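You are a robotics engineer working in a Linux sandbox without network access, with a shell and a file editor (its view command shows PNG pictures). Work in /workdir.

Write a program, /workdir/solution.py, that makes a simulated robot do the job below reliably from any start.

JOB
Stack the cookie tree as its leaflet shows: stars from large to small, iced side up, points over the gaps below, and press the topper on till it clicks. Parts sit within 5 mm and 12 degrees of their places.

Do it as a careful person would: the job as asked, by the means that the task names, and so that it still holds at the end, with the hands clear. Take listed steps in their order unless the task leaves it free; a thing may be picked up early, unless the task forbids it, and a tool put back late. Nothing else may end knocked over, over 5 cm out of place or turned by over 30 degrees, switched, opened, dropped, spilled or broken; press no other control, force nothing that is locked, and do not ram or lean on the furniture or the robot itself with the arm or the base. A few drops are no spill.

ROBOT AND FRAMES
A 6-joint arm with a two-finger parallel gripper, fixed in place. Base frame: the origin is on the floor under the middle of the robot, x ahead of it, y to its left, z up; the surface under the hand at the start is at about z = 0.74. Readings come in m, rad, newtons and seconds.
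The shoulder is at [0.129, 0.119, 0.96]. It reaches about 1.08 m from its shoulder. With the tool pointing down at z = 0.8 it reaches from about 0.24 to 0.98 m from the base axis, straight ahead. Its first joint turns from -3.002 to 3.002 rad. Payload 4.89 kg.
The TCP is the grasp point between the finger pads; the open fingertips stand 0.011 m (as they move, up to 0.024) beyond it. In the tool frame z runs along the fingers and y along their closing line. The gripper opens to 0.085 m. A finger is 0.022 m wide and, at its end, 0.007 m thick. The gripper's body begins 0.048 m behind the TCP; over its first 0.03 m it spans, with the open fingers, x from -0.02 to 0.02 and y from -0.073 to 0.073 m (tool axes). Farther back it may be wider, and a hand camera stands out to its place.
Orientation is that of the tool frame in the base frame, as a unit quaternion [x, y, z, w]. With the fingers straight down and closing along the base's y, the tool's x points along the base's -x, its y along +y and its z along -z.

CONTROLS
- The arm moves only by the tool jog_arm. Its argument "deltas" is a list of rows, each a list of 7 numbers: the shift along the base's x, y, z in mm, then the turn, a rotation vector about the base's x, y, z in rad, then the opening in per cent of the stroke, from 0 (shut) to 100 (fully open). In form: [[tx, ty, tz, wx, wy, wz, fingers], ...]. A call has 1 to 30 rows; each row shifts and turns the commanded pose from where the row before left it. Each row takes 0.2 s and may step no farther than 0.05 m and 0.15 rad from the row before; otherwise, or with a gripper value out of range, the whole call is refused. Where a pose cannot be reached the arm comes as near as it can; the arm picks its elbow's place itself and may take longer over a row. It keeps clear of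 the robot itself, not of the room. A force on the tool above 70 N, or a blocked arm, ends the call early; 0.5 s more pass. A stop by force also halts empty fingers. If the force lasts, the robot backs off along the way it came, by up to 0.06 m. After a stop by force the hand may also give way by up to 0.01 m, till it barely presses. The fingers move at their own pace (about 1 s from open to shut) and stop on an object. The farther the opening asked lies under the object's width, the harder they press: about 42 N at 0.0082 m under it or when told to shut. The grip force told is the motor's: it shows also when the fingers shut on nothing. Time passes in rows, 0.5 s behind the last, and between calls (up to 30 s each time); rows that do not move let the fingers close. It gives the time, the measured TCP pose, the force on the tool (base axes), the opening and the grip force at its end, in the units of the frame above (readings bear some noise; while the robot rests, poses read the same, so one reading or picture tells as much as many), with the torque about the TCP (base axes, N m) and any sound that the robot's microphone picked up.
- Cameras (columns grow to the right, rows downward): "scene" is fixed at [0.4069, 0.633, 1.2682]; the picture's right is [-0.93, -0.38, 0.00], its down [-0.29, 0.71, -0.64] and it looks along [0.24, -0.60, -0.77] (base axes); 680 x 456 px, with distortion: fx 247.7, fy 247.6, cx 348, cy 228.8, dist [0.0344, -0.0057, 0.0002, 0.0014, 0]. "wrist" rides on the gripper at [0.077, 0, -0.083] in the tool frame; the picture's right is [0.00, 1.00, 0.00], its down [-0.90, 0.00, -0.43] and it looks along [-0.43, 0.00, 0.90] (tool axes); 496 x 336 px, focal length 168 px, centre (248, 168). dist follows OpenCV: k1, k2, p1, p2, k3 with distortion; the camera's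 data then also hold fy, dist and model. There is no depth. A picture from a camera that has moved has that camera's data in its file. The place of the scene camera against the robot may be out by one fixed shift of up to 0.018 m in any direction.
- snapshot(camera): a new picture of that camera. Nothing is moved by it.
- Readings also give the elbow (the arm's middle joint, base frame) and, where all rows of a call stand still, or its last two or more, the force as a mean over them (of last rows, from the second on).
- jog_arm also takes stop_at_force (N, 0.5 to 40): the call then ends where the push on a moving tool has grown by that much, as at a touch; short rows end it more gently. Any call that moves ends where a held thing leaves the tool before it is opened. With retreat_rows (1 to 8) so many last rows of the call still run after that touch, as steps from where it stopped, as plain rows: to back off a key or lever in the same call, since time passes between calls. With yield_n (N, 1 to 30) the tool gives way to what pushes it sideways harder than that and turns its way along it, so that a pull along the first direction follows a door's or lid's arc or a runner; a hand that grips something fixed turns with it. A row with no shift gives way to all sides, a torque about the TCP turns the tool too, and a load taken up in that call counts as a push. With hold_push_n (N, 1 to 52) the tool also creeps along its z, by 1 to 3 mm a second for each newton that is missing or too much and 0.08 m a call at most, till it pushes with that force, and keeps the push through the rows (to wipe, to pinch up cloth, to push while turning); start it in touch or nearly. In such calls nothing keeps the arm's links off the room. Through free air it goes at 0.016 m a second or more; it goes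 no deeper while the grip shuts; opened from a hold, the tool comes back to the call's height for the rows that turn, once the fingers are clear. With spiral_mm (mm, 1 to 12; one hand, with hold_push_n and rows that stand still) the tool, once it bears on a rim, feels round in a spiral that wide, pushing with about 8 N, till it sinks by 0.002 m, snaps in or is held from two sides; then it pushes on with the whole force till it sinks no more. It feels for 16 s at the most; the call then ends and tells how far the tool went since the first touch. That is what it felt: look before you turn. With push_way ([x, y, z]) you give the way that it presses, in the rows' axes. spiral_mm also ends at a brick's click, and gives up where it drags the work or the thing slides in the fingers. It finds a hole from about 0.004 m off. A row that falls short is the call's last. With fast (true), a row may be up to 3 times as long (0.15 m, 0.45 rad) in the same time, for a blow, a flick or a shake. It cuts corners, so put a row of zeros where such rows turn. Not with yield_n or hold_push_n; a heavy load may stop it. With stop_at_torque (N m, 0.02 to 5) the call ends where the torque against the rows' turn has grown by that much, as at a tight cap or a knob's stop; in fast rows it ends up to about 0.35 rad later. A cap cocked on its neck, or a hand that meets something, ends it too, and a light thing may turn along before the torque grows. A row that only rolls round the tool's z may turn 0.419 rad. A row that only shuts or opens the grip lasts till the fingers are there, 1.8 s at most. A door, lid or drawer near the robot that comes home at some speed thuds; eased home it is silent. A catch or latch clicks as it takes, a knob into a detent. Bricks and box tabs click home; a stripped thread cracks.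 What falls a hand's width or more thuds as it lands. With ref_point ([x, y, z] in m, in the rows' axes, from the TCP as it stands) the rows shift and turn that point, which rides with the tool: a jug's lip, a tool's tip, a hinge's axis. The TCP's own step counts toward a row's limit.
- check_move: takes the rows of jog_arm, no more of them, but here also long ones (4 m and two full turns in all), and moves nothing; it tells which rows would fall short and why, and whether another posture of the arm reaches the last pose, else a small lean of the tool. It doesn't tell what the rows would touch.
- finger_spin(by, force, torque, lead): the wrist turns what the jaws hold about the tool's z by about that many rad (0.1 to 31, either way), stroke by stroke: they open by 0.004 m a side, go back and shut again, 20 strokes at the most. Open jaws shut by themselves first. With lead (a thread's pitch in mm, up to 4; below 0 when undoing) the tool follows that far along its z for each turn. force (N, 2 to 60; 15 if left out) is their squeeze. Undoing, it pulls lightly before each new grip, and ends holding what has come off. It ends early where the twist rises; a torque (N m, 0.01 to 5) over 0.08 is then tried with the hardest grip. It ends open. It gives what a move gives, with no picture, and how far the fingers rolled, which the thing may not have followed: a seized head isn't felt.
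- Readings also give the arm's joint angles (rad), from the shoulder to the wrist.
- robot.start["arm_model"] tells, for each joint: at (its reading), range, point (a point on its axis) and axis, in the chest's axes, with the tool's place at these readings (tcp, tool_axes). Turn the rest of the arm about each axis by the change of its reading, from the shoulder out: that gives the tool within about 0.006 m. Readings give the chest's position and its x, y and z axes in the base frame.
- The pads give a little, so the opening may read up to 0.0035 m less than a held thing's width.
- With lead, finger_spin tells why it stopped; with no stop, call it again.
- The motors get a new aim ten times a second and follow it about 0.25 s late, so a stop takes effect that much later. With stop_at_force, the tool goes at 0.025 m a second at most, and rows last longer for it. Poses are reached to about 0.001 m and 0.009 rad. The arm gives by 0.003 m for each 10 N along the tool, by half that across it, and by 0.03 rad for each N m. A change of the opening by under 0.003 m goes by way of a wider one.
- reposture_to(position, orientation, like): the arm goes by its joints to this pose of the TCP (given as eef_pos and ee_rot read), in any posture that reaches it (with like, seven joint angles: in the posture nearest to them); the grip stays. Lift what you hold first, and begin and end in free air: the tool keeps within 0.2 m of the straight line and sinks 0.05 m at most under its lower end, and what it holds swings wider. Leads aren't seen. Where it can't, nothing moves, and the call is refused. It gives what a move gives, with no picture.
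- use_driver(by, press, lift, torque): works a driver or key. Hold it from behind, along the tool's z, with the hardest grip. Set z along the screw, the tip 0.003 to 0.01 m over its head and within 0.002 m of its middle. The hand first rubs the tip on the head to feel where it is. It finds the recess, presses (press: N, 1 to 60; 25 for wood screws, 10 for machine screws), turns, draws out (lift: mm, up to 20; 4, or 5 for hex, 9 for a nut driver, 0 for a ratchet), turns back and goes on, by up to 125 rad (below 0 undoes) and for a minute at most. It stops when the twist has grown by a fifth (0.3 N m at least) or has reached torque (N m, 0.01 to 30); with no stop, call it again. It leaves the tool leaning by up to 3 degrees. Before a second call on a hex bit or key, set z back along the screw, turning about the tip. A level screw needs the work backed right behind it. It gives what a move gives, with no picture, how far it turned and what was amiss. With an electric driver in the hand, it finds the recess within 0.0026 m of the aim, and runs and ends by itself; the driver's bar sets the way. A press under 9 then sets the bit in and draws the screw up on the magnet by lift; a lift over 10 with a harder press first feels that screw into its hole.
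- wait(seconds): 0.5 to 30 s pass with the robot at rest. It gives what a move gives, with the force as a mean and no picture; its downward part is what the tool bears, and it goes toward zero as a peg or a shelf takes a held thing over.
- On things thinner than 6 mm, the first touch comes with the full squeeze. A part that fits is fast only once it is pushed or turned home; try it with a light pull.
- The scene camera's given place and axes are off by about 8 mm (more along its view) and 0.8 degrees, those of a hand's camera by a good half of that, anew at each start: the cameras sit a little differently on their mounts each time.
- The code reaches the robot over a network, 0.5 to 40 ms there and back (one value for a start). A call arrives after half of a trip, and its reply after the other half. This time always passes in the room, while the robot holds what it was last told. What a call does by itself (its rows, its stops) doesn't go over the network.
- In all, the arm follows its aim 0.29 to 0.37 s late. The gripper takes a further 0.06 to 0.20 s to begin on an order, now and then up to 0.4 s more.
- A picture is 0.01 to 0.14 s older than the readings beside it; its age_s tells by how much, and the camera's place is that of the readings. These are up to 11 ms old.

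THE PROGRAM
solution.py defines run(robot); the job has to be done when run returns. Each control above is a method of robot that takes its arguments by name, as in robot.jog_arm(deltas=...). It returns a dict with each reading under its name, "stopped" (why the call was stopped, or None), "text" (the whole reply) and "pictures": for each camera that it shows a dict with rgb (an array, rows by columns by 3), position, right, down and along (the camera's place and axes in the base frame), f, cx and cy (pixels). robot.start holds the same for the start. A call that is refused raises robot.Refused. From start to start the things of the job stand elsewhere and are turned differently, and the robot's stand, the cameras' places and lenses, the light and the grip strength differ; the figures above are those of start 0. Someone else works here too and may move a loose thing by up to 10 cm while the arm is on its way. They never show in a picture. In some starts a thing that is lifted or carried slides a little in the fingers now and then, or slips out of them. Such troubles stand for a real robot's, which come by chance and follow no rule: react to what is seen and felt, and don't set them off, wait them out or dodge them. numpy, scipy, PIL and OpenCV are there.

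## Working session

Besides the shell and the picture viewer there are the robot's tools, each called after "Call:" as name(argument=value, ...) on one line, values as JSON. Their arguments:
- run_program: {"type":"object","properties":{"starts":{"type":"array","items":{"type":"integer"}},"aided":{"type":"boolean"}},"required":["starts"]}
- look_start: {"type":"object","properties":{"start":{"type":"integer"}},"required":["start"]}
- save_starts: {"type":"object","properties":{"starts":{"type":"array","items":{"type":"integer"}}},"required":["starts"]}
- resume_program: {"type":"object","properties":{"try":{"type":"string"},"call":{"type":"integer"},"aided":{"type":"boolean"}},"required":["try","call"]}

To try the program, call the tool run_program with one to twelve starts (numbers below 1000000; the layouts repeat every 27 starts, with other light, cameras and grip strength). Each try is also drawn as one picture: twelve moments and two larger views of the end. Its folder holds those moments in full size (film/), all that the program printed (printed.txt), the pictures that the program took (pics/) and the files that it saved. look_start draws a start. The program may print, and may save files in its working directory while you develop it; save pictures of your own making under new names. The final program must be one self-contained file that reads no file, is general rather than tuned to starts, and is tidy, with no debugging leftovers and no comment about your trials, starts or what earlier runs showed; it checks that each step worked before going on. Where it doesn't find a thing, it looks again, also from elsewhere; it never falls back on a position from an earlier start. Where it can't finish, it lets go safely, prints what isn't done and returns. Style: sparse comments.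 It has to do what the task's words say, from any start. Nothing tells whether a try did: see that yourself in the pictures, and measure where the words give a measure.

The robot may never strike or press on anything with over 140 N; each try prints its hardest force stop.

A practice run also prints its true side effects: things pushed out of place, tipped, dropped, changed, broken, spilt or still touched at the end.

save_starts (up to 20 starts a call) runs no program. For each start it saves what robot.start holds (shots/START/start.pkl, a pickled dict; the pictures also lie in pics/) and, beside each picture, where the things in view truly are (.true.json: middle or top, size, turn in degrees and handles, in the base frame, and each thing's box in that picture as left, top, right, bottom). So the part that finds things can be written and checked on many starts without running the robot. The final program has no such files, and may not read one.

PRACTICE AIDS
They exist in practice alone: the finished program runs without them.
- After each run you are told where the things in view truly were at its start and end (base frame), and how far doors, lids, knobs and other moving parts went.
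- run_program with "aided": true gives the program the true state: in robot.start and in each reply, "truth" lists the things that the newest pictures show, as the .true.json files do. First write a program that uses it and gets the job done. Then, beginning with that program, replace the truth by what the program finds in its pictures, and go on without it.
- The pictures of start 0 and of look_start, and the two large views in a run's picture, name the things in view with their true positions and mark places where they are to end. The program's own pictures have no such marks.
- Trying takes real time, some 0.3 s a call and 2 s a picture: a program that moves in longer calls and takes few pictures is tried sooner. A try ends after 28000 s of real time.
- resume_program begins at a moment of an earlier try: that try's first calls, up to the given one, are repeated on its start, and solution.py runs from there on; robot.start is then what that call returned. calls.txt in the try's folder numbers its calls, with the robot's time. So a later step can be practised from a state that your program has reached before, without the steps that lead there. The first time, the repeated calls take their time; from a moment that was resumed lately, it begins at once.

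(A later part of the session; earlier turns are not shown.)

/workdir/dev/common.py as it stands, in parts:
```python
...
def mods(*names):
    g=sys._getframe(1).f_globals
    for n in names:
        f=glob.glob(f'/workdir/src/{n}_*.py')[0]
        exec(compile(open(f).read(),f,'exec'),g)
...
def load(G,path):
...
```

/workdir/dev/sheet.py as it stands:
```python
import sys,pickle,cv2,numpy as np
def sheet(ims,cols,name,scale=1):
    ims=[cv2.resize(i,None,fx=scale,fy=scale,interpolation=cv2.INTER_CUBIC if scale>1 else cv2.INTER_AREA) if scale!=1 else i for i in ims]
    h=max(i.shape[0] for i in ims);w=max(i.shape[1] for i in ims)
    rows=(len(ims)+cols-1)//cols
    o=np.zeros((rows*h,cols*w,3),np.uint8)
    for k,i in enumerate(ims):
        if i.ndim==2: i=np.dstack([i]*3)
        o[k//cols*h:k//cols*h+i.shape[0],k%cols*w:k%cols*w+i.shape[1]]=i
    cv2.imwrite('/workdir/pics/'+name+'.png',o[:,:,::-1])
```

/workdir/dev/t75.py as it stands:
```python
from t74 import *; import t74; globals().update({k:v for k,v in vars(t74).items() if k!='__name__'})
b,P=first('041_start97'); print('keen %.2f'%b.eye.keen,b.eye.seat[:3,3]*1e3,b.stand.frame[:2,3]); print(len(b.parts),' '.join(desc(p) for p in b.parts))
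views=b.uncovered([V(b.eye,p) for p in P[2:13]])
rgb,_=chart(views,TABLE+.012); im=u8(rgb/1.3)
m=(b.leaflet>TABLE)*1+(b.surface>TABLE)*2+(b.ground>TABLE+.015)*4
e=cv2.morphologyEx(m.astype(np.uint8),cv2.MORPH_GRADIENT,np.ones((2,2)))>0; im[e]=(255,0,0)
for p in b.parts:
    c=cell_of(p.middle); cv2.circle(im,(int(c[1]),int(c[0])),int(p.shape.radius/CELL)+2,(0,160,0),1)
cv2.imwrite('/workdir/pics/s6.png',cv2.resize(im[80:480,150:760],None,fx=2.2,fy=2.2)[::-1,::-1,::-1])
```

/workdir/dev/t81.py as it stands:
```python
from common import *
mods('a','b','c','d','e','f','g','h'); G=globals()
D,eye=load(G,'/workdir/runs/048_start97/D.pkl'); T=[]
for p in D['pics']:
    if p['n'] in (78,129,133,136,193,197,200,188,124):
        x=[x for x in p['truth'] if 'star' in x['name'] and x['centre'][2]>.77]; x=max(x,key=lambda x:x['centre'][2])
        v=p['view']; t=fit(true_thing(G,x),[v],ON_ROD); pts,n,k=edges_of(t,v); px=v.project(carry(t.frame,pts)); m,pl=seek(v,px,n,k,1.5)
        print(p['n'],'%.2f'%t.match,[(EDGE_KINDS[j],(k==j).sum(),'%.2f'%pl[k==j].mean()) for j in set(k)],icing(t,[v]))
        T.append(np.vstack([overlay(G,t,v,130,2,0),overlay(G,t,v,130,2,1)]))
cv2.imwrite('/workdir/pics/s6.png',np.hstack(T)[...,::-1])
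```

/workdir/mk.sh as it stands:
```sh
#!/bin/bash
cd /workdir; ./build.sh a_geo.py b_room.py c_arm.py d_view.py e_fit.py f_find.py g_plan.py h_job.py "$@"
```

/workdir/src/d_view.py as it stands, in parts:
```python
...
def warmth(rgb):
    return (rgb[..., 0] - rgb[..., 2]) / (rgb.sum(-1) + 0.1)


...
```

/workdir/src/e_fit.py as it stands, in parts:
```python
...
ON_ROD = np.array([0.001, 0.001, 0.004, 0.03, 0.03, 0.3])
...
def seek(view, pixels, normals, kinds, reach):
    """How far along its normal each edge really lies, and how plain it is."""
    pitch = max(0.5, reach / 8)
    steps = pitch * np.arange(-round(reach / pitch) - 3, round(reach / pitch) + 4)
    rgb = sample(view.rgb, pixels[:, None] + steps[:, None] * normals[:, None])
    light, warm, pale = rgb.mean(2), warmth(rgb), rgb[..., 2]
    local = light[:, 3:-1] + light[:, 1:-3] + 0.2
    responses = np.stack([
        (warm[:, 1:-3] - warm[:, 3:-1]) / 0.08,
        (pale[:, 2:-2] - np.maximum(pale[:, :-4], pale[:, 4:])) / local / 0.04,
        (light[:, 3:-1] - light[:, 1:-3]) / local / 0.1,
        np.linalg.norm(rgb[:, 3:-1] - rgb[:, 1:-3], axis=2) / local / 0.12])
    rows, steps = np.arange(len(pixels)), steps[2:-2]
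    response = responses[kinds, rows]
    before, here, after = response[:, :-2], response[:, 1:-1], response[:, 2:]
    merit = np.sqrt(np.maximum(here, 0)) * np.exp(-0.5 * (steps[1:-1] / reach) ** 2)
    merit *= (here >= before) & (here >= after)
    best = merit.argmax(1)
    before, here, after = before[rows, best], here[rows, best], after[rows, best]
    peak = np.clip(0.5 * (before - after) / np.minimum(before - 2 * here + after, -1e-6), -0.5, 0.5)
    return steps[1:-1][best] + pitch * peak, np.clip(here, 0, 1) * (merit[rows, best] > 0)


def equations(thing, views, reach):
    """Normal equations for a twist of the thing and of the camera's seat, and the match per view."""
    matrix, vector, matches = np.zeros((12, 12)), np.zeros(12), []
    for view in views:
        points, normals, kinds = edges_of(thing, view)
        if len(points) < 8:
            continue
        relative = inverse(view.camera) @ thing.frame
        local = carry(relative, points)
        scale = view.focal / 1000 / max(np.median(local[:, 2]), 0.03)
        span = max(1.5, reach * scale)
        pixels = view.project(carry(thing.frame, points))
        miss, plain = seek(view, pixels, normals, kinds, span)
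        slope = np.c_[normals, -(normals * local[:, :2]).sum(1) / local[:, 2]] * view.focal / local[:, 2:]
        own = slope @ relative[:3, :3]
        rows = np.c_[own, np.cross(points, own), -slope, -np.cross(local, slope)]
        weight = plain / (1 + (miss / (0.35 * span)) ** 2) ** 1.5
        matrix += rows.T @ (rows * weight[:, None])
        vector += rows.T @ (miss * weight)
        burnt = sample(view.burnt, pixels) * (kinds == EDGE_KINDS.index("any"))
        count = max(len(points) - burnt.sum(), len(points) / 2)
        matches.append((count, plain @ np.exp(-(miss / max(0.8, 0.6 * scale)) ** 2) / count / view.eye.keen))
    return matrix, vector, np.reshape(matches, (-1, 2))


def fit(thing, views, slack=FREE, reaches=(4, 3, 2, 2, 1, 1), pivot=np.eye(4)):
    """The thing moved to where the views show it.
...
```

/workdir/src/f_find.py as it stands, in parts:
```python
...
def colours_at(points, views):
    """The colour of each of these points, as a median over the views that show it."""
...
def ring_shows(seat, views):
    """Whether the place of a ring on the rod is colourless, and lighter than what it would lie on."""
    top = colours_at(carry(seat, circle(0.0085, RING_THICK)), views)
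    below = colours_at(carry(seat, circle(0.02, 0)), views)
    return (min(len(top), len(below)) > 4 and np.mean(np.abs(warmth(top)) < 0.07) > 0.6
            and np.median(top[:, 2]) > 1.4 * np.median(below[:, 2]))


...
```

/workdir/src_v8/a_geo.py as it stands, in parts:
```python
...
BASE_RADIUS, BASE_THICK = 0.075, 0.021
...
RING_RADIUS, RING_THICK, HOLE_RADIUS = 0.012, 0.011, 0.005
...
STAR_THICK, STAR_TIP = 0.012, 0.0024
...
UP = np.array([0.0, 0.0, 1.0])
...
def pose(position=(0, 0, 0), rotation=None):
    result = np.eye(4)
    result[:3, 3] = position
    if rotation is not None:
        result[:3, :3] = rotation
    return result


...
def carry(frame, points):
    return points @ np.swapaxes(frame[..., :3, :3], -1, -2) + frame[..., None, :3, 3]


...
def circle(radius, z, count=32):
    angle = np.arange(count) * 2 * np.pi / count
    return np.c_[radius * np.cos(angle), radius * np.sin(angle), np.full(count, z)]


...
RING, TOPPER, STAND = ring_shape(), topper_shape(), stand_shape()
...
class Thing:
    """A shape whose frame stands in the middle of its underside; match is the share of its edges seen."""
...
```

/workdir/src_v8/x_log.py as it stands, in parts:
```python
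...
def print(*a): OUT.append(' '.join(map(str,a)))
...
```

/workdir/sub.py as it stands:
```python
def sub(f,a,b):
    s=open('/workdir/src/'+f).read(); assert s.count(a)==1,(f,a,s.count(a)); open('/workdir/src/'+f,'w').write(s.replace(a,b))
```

View /workdir/pics/s6.png

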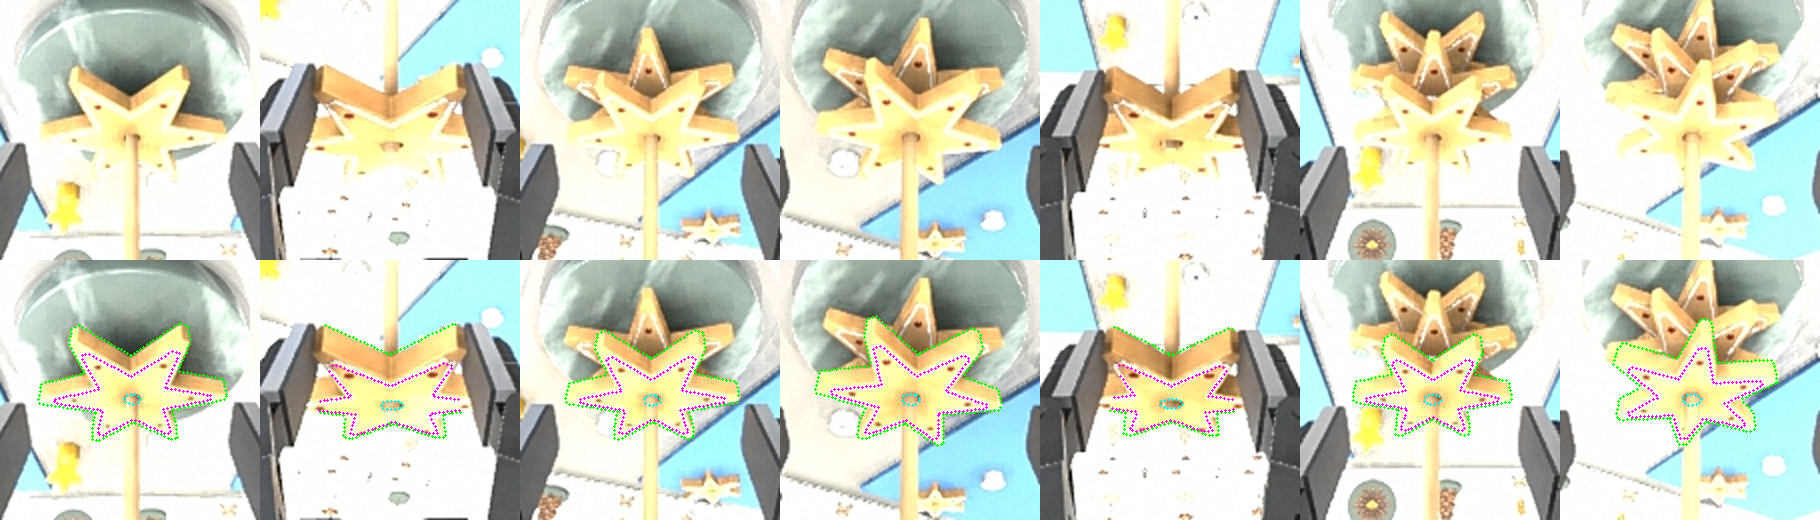

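```bash
cd /workdir; python3 - <<'E'
from sub import sub
sub('e_fit.py','''    responses = np.stack([
        (warm[:, 1:-3] - warm[:, 3:-1]) / 0.08,
        (pale[:, 2:-2] - np.maximum(pale[:, :-4], pale[:, 4:])) / local / 0.04,
''','''    outline, piping = (0.05, 0.014) if view.eye.dazzled else (0.08, 0.04)
    responses = np.stack([
        (warm[:, 1:-3] - warm[:, 3:-1]) / outline,
        (pale[:, 2:-2] - np.maximum(pale[:, :-4], pale[:, 4:])) / local / piping,
''')
E
cd dev; OMP_NUM_THREADS=1 python3 t81.py; OMP_NUM_THREADS=1 python3 t75.py; cd ..; ./mk.sh x_log.py
```

```text
78 0.61 [('warm', np.int64(159), '0.74'), ('icing', np.int64(129), '0.74'), ('hole', np.int64(10), '0.55')] [0.0074 0.0039]
124 0.50 [('warm', np.int64(93), '0.85'), ('icing', np.int64(120), '0.62'), ('hole', np.int64(13), '0.85')] [0.007  0.0116]
129 0.56 [('warm', np.int64(145), '0.55'), ('icing', np.int64(120), '0.81'), ('hole', np.int64(11), '0.63')] [0.0084 0.005 ]
136 0.63 [('warm', np.int64(159), '0.67'), ('icing', np.int64(131), '0.86'), ('hole', np.int64(12), '0.74')] [0.0139 0.0118]
188 0.57 [('warm', np.int64(85), '0.91'), ('icing', np.int64(102), '0.64'), ('hole', np.int64(13), '0.90')] [0.0054 0.0079]
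193 0.51 [('warm', np.int64(134), '0.53'), ('icing', np.int64(110), '0.74'), ('hole', np.int64(11), '0.58')] [0.0104 0.0075]
200 0.48 [('warm', np.int64(149), '0.54'), ('icing', np.int64(121), '0.65'), ('hole', np.int64(12), '0.59')] [0.0156 0.0139]
keen 0.99 [ 2.0786  3.5331 -0.215 ] [0.5557 0.0819]
17 topper(0.706,0.015,0.7648 l2 q0.73) 84s(0.756,0.282,0.7551 l1 q0.71) 94s(0.729,-0.085,0.7559 l0 q0.70) r(0.515,0.192,0.7527 l30 q0.65) r(0.513,0.268,0.7556 l7 q0.63) 114s(0.783,0.457,0.7551 l1 q0.58) r(0.673,0.295,0.7564 l15 q0.57) r(0.623,0.392,0.7570 l15 q0.56) r(0.602,-0.177,0.7556 l11 q0.49) 54s(0.674,0.520,0.7458 l5 q0.49) r(0.688,0.109,0.7455 l0 q0.48) 64s(0.409,0.349,0.7469 l3 q0.46) 74s(0.401,-0.087,0.7475 l1 q0.45) 104s(0.766,-0.282,0.7544 l1 q0.45) r(0.397,0.073,0.7455 l0 q0.44) r(0.566,-0.343,0.7455 l0 q0.43) 44s(0.441,-0.184,0.7455 l14 q0.35)
```

Call:
run_program(starts=[97], aided=true)

```text
start 97: the program ran to its end; ended at 1531 s after 762 calls; force stops 0; side effects: none; picture: runs/049_start97/film.png
truly, at the start (base frame, m): tree stand middle [0.557, 0.082, 0.849], turned -88.0 degrees; fondant ring middle [0.623, 0.394, 0.753], turned 95.0 degrees; star cookie middle [0.783, 0.458, 0.754], turned 85.0 degrees; fondant ring middle [0.673, 0.296, 0.753], turned 20.0 degrees; star cookie middle [0.767, -0.281, 0.754], turned 156.0 degrees; fondant ring middle [0.688, 0.109, 0.745], turned -91.0 degrees; star cookie middle [0.73, -0.085, 0.754], turned -37.0 degrees; fondant ring middle [0.513, 0.268, 0.753], turned -178.0 degrees; star cookie middle [0.757, 0.283, 0.754], turned -79.0 degrees; fondant ring middle [0.516, 0.193, 0.75], turned 160.0 degrees; star cookie middle [0.402, -0.086, 0.746], turned -156.0 degrees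; fondant ring middle [0.603, -0.177, 0.753], turned 55.0 degrees; star cookie middle [0.409, 0.35, 0.746], turned -66.0 degrees; fondant ring middle [0.568, -0.343, 0.745], turned -164.0 degrees; star cookie middle [0.675, 0.521, 0.746], turned 92.0 degrees; fondant ring middle [0.397, 0.073, 0.745], turned 96.0 degrees
truly, at the end (base frame, m): tree stand middle [0.557, 0.082, 0.849], turned -88.0 degrees; star cookie middle [0.558, 0.082, 0.779], turned 31.0 degrees; fondant ring middle [0.673, 0.296, 0.753], turned 20.0 degrees; star cookie middle [0.558, 0.082, 0.802], turned 180.0 degrees; fondant ring middle [0.688, 0.109, 0.745], turned -91.0 degrees; star cookie middle [0.558, 0.082, 0.824], turned -30.0 degrees; star cookie middle [0.558, 0.082, 0.847], turned -59.0 degrees; star cookie middle [0.402, -0.086, 0.746], turned -156.0 degrees; fondant ring middle [0.558, 0.082, 0.859], turned 103.0 degrees; star cookie middle [0.409, 0.35, 0.746], turned -66.0 degrees; star cookie middle [0.675, 0.521, 0.746], turned 92.0 degrees; fondant ring middle [0.633, -0.082, 0.753], turned 6.0 degrees; star cookie middle [0.442, -0.185, 0.746], turned 11.0 degrees; sugar topper middle [0.706, 0.016, 0.763], turned 79.0 degrees; pastry board middle [0.655, -0.155, 0.744], turned -90.0 degrees
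Trying again: the ring is not where it was.
Trying again: the ring did not reach its seat.
Trying again: the ring did not reach its seat.
Trying again: the ring did not reach its seat.
Not done: the ring could not be put on. Not on the tree: ring, 74 mm star, ring, 64 mm star, ring, 54 mm star, ring, 44 mm star, topper.
[762 1531s] END 8 cpu 238
```

```bash
cd /workdir; cut -c1-170 runs/049_start97/log.txt | grep -v -E "touch|  stand|  load" | sed -n 1,200p | awk 'NR>2' | grep -E "inspect|ADD|Try|take|aside" | head -60
```

```text
[24 39s] ADD 0 ring
Trying again: the ring is not where it was.
[28 77s] ADD 0 ring
[36 96s]   take r(0.623,0.393,0.7480 l0 q0.75) TRUE d[ 0. -1.  1.] tilt 0 size 24
[61 141s]   inspect False 1 r(0.556,0.081,0.7629 l0 q0.67) q0.67 dyaw -0.9 dz 1.9
[68 154s]   inspect True 2 r(0.557,0.082,0.7623 l0 q0.63) q0.63 dyaw -4.0 dz 1.3
[68 154s] ADD 1 114 mm star
[74 168s]   take 114s(0.783,0.457,0.7480 l0 q0.63) TRUE d[-0. -1. -0.] tilt 0 size 114
[94 203s]   inspect True 1 114s(0.557,0.082,0.7731 l0 q0.44) q0.44 dyaw 0.3 dz 1.1
[99 210s] ADD 2 ring
[105 226s]   take r(0.513,0.268,0.7480 l3 q0.68) TRUE d[-0. -0.  0.] tilt 0 size 24
[129 265s]   inspect True 1 r(0.557,0.082,0.7852 l0 q0.53) q0.53 dyaw -0.6 dz 1.2
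[129 265s] ADD 3 104 mm star
[136 279s]   take 104s(0.766,-0.281,0.7480 l0 q0.60) TRUE d[-1. -0. -0.] tilt 0 size 104
[158 315s]   inspect True 1 104s(0.557,0.082,0.7955 l0 q0.41) q0.41 dyaw -0.0 dz 0.5
[158 315s] ADD 4 ring
[167 334s]   take r(0.567,-0.344,0.7405 l5 q0.57) TRUE d[-1. -0.  1.] tilt 0 size 24
[187 372s]   inspect True 1 r(0.557,0.081,0.8086 l0 q0.49) q0.49 dyaw 3.4 dz 1.6
[187 372s] ADD 5 94 mm star
[194 387s]   take 94s(0.730,-0.085,0.7480 l0 q0.75) TRUE d[-0. -0. -0.] tilt 0 size 94
[214 420s]   inspect True 1 94s(0.557,0.082,0.8179 l0 q0.41) q0.41 dyaw 0.1 dz -0.1
[214 420s] ADD 6 ring
[221 438s]   take r(0.463,0.163,0.7400 l0 q0.61) TRUE d[ 0. -0.  1.] tilt 0 size 24
[241 471s]   inspect True 1 r(0.556,0.082,0.8300 l0 q0.44) q0.44 dyaw 5.8 dz 0.0
[241 471s] ADD 7 84 mm star
[247 485s]   take 84s(0.757,0.283,0.7480 l0 q0.75) TRUE d[ 0. -0. -0.] tilt 0 size 84
[268 518s]   inspect True 1 84s(0.557,0.082,0.8408 l0 q0.43) q0.43 dyaw -0.8 dz -0.2
[268 518s] ADD 8 ring
[276 534s]   take r(0.603,-0.178,0.7481 l5 q0.67) TRUE d[-0. -0.  1.] tilt 0 size 24
[294 564s]   inspect False 1 r(0.556,0.082,0.8534 l0 q0.51) q0.51 dyaw -1.9 dz 0.4
[301 576s]   inspect False 2 r(0.556,0.082,0.8531 l0 q0.47) q0.47 dyaw -0.2 dz 0.1
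[315 598s] ADD 8 ring
[321 629s]   take r(0.396,0.073,0.7400 l0 q0.59) TRUE d[-1. -0.  1.] tilt 0 size 24
Trying again: the ring did not reach its seat.
[366 724s]   aside r(0.554,0.304,0.7480 l0 q0.00)
[366 724s] ADD 8 ring
[373 737s]   take r(0.555,0.303,0.7480 l0 q0.75) TRUE d[1. 0. 1.] tilt 0 size 24
Trying again: the ring did not reach its seat.
[413 819s]   aside r(0.554,0.304,0.7480 l0 q0.00)
[413 819s] ADD 8 ring
[420 833s]   take r(0.555,0.305,0.7486 l4 q0.77) TRUE d[ 0. -1.  1.] tilt 0 size 24
Trying again: the ring did not reach its seat.
Trying again: stopped in row 14: the held thing left the tool.
[460 899s]   inspect False 2 r(0.557,0.081,0.8534 l0 q0.47) q0.47 dyaw -1.0 dz 0.4
[474 922s] ADD 8 ring
[480 953s]   take r(0.507,-0.058,0.7483 l4 q0.71) TRUE d[-0. -0.  1.] tilt 0 size 24
Trying again: the ring did not reach its seat.
[525 1039s]   aside r(0.554,0.304,0.7480 l0 q0.00)
[525 1039s] ADD 8 ring
[532 1054s]   take r(0.554,0.301,0.7480 l0 q0.80) TRUE d[-0.  0.  1.] tilt 0 size 24
Trying again: the ring did not reach its seat.
[573 1139s]   aside r(0.554,0.304,0.7480 l0 q0.00)
[573 1139s] ADD 8 ring
[580 1153s]   take r(0.555,0.304,0.7480 l0 q0.78) TRUE d[-0. -0.  1.] tilt 0 size 24
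Trying again: the ring did not reach its seat.
[624 1244s]   aside r(0.554,0.304,0.7480 l0 q0.00)
[624 1244s] ADD 8 ring
Trying again: the ring is not where it was.
[630 1259s] ADD 8 ring
[636 1274s]   take r(0.553,0.303,0.7480 l0 q0.76) TRUE d[1. 0. 1.] tilt 0 size 24
```

```bash
cd /workdir; cat > dev/t82.py <<'E'
from common import *
mods('a','b','c','d','e','f','g','h'); G=globals()
D,eye=load(G,'/workdir/runs/%s/D.pkl'%sys.argv[1]); T=[]
for p in D['pics']:
    if p['stand'] is None or p['n']>470: continue
    v=p['view']; lv=p['level']; st=p['stand'][:3,3]
    if np.linalg.norm((v.tool[:3,3]-st)[:2])>.08 or p['held'] or 'survey' in p['stage']: continue
    has=lv%2==0; k=(lv+1)//2; seat=pose(st+(BASE_THICK+k*(RING_THICK+STAR_THICK))*UP)
    top = colours_at(carry(seat, circle(0.0085, RING_THICK)), [v]); below = colours_at(carry(seat, circle(0.02, 0)), [v])
    f=fit(Thing(RING,seat),[v],ON_ROD)
    if len(top) and len(below): print(p['n'],lv,'ring' if has else 'none',p['stage'][-1:],'%.2f %.2f %.2f ratio %.2f q%.2f'%(np.mean(np.abs(warmth(top))<.07),np.median(top[:,2]),np.median(below[:,2]),np.median(top[:,2])/np.median(below[:,2]),f.match))
E
cd dev; OMP_NUM_THREADS=1 python3 t82.py 049_start97; sed -n 3,8p ../runs/049_start97/log.txt | cut -c1-900
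```

```text
61 0 ring ['add'] 0.84 1.00 0.74 ratio 1.34 q0.67
64 0 ring ['take_stock'] 0.91 0.99 0.68 ratio 1.47 q0.49
66 0 ring ['take_stock'] 0.88 1.00 0.71 ratio 1.41 q0.58
68 0 ring ['take_stock'] 0.88 1.00 0.65 ratio 1.53 q0.73
94 1 none ['add'] 0.00 0.72 0.79 ratio 0.91 q0.13
97 2 ring ['check_tree'] 0.00 0.63 0.70 ratio 0.91 q0.17
99 2 ring ['check_tree'] 0.00 0.63 0.71 ratio 0.88 q0.15
129 2 ring ['add'] 0.88 1.00 0.60 ratio 1.65 q0.53
158 3 none ['add'] 0.00 0.71 0.80 ratio 0.88 q0.07
187 4 ring ['add'] 0.84 1.00 0.62 ratio 1.60 q0.49
214 5 none ['add'] 0.00 0.67 0.77 ratio 0.87 q0.15
241 6 ring ['add'] 0.84 1.00 0.70 ratio 1.42 q0.44
268 7 none ['add'] 0.59 0.83 0.74 ratio 1.11 q0.22
294 8 ring ['add'] 0.84 1.00 0.79 ratio 1.27 q0.51
297 8 ring ['take_stock'] 0.84 0.99 0.75 ratio 1.32 q0.43
299 8 ring ['take_stock'] 0.84 0.99 0.80 ratio 1.25 q0.46
301 8 ring ['take_stock'] 0.84 1.00 0.82 ratio 1.22 q0.46
456 8 ring ['take_stock'] 0.88 0.99 0.72 ratio 1.38 q0.40
458 8 ring ['take_stock'] 0.88 1.00 0.80 ratio 1.26 q0.38
460 8 ring ['take_stock'] 0.84 0.98 0.82 ratio 1.19 q0.28
[24 39s] ADD 0 ring
Trying again: the ring is not where it was.
[28 77s] ADD 0 ring
[36 96s]   take r(0.623,0.393,0.7480 l0 q0.75) TRUE d[ 0. -1.  1.] tilt 0 size 24
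[44 106s]   fetched True style 43 24 1 ang [ 35. -43.  -0.] w 0.0223 off [-0.4  0.   0.1]
[46 111s]   stand 1 q0.68 [-1.1 -0.2]
```

```bash
cd /workdir; python3 - <<'E'
from sub import sub
sub('f_find.py','''            and np.median(top[:, 2]) > 1.4 * np.median(below[:, 2]))''','''            and np.median(top[:, 2]) > (1.15 if views[0].eye.dazzled else 1.4) * np.median(below[:, 2]))''')
sub('e_fit.py','len(points) / 2)','0.4 * len(points))')
E
cd dev; OMP_NUM_THREADS=1 python3 t75.py; cd ..; ./mk.sh x_log.py
```

```text
keen 0.99 [ 2.0786  3.5331 -0.215 ] [0.5557 0.0819]
17 topper(0.706,0.015,0.7648 l2 q0.73) 84s(0.756,0.282,0.7551 l1 q0.71) 94s(0.729,-0.085,0.7559 l0 q0.70) r(0.515,0.192,0.7527 l30 q0.65) r(0.513,0.268,0.7556 l7 q0.63) 114s(0.783,0.457,0.7551 l1 q0.58) r(0.673,0.295,0.7564 l15 q0.57) r(0.623,0.392,0.7570 l15 q0.56) r(0.566,-0.343,0.7455 l0 q0.51) r(0.688,0.109,0.7455 l0 q0.50) r(0.602,-0.177,0.7556 l11 q0.49) 54s(0.674,0.520,0.7458 l5 q0.49) r(0.397,0.073,0.7455 l0 q0.48) 64s(0.409,0.349,0.7469 l3 q0.46) 74s(0.401,-0.087,0.7475 l1 q0.45) 104s(0.766,-0.282,0.7544 l1 q0.45) 44s(0.441,-0.184,0.7455 l14 q0.35)
```

Call:
run_program(starts=[97], aided=true)

```text
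start 97: the program ran to its end; ended at 898 s after 484 calls; force stops 0; side effects: none; picture: runs/050_start97/film.png
truly, at the start (base frame, m): tree stand middle [0.557, 0.082, 0.849], turned -88.0 degrees; fondant ring middle [0.623, 0.394, 0.753], turned 95.0 degrees; star cookie middle [0.783, 0.458, 0.754], turned 85.0 degrees; fondant ring middle [0.673, 0.296, 0.753], turned 20.0 degrees; star cookie middle [0.767, -0.281, 0.754], turned 156.0 degrees; fondant ring middle [0.688, 0.109, 0.745], turned -91.0 degrees; star cookie middle [0.73, -0.085, 0.754], turned -37.0 degrees; fondant ring middle [0.513, 0.268, 0.753], turned -178.0 degrees; star cookie middle [0.757, 0.283, 0.754], turned -79.0 degrees; fondant ring middle [0.516, 0.193, 0.75], turned 160.0 degrees; star cookie middle [0.402, -0.086, 0.746], turned -156.0 degrees; fondant ring middle [0.603, -0.177, 0.753], turned 55.0 degrees; star cookie middle [0.409, 0.35, 0.746], turned -66.0 degrees; fondant ring middle [0.568, -0.343, 0.745], turned -164.0 degrees; star cookie middle [0.675, 0.521, 0.746], turned 92.0 degrees; fondant ring middle [0.397, 0.073, 0.745], turned 96.0 degrees
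truly, at the end (base frame, m): tree stand middle [0.557, 0.082, 0.849], turned -88.0 degrees; star cookie middle [0.558, 0.082, 0.779], turned 31.0 degrees; star cookie middle [0.557, 0.082, 0.802], turned 180.0 degrees; fondant ring middle [0.557, 0.081, 0.927], turned -159.0 degrees; star cookie middle [0.556, 0.082, 0.824], turned -30.0 degrees; star cookie middle [0.556, 0.082, 0.847], turned -61.0 degrees; star cookie middle [0.556, 0.082, 0.87], turned -90.0 degrees; star cookie middle [0.557, 0.082, 0.893], turned -121.0 degrees; star cookie middle [0.556, 0.082, 0.916], turned 30.0 degrees; star cookie middle [0.557, 0.082, 0.939], turned 60.0 degrees; sugar topper middle [0.557, 0.082, 0.97], turned 90.0 degrees
[484 898s] END 17 cpu 84
```

```bash
cd /workdir; ./mk.sh; rm -rf src_v9; cp -r src src_v9; cp solution.py /tmp/clean_v9.py; md5sum solution.py; wc -l solution.py; grep -n -i -E "pickle|truth|open\(|start ?[0-9]|trial|debug" solution.py; awk 'length>120' solution.py; python3 -m pyflakes solution.py 2>&1 | head; diff /tmp/clean_v8.py solution.py
```

```text
dfeb767d081a30db19342add1dbabae0  solution.py
1912 solution.py
python3.13: No module named pyflakes
503a504,514
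> def burnt_out(picture):
>     return (picture["rgb"].min(2) > 235).astype(np.float32)
> 
> 
> def unclipped(rgb):
>     """Where red is burnt out, restore it as on dough or, if there is little blue, as on the topper."""
>     red, green, blue = rgb.transpose(2, 0, 1)
>     restored = green + np.interp(blue / (green + 0.01), [0.45, 0.55], [0.35, 1]) * (green - blue)
>     return np.dstack([np.where(red > 0.97, np.maximum(red, restored), red), green, blue])
> 
> 
511a523
>         self.dazzled = burnt_out(picture).mean() > 0.25
526c538,540
<         self.rgb = (picture["rgb"] * eye.gain / 255).astype(np.float32)
---
>         rgb = picture["rgb"] / 255
>         self.rgb = ((unclipped(rgb) if eye.dazzled else rgb) * eye.gain).astype(np.float32)
>         self.burnt = cv2.erode(burnt_out(picture), np.ones((3, 3))) * eye.dazzled
640a655
>     outline, piping = (0.05, 0.014) if view.eye.dazzled else (0.08, 0.04)
642,643c657,658
<         (warm[:, 1:-3] - warm[:, 3:-1]) / 0.08,
<         (pale[:, 2:-2] - np.maximum(pale[:, :-4], pale[:, 4:])) / local / 0.04,
---
>         (warm[:, 1:-3] - warm[:, 3:-1]) / outline,
>         (pale[:, 2:-2] - np.maximum(pale[:, :-4], pale[:, 4:])) / local / piping,
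668c683,684
<         miss, plain = seek(view, view.project(carry(thing.frame, points)), normals, kinds, span)
---
>         pixels = view.project(carry(thing.frame, points))
>         miss, plain = seek(view, pixels, normals, kinds, span)
675c691,693
<         matches.append((len(points), (plain * np.exp(-(miss / max(0.8, 0.6 * scale)) ** 2)).mean() / view.eye.keen))
---
>         burnt = sample(view.burnt, pixels) * (kinds == EDGE_KINDS.index("any"))
>         count = max(len(points) - burnt.sum(), 0.4 * len(points))
>         matches.append((count, plain @ np.exp(-(miss / max(0.8, 0.6 * scale)) ** 2) / count / view.eye.keen))
768c786
<     blue = (warmth(rgb) < -0.1) & (sharpest > 0.15)
---
>     blue = (warmth(rgb) < (-0.05 if views[0].eye.dazzled else -0.1)) & (sharpest > 0.15)
900a919,925
> def washed_out(thing, views):
>     """Whether it is a ring that lies white on white, so that little but its hole shows."""
>     ground = thing.middle + circle(0.021, -0.006, 12)
>     return (thing.shape is RING and np.mean([sample(view.burnt, view.project(ground)) for view in views]) > 0.4
>             and (np.abs(warmth(colours_at(ground, views))) < 0.06).all())
> 
> 
902a928,931
>     if washed_out(guesses[0], views) and lean_of(guesses[0].frame) < 3:
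>         flat = fit(guesses[0], views, FLAT, (7, 5, 3, 2, 1, 1))
>         if flat.match > 0.42:
>             return flat
934c963,964
<     return (light > 1.1 * np.median(ground) and light + ring.match > 1) or light > max(0.55, 1.5 * hole.mean())
---
>     contrast = 1.2 if washed_out(ring, views) else 1.5
>     return (light > 1.1 * np.median(ground) and light + ring.match > 1) or light > max(0.55, contrast * hole.mean())
942c972
<             and np.median(top[:, 2]) > 1.4 * np.median(below[:, 2]))
---
>             and np.median(top[:, 2]) > (1.15 if views[0].eye.dazzled else 1.4) * np.median(below[:, 2]))
```

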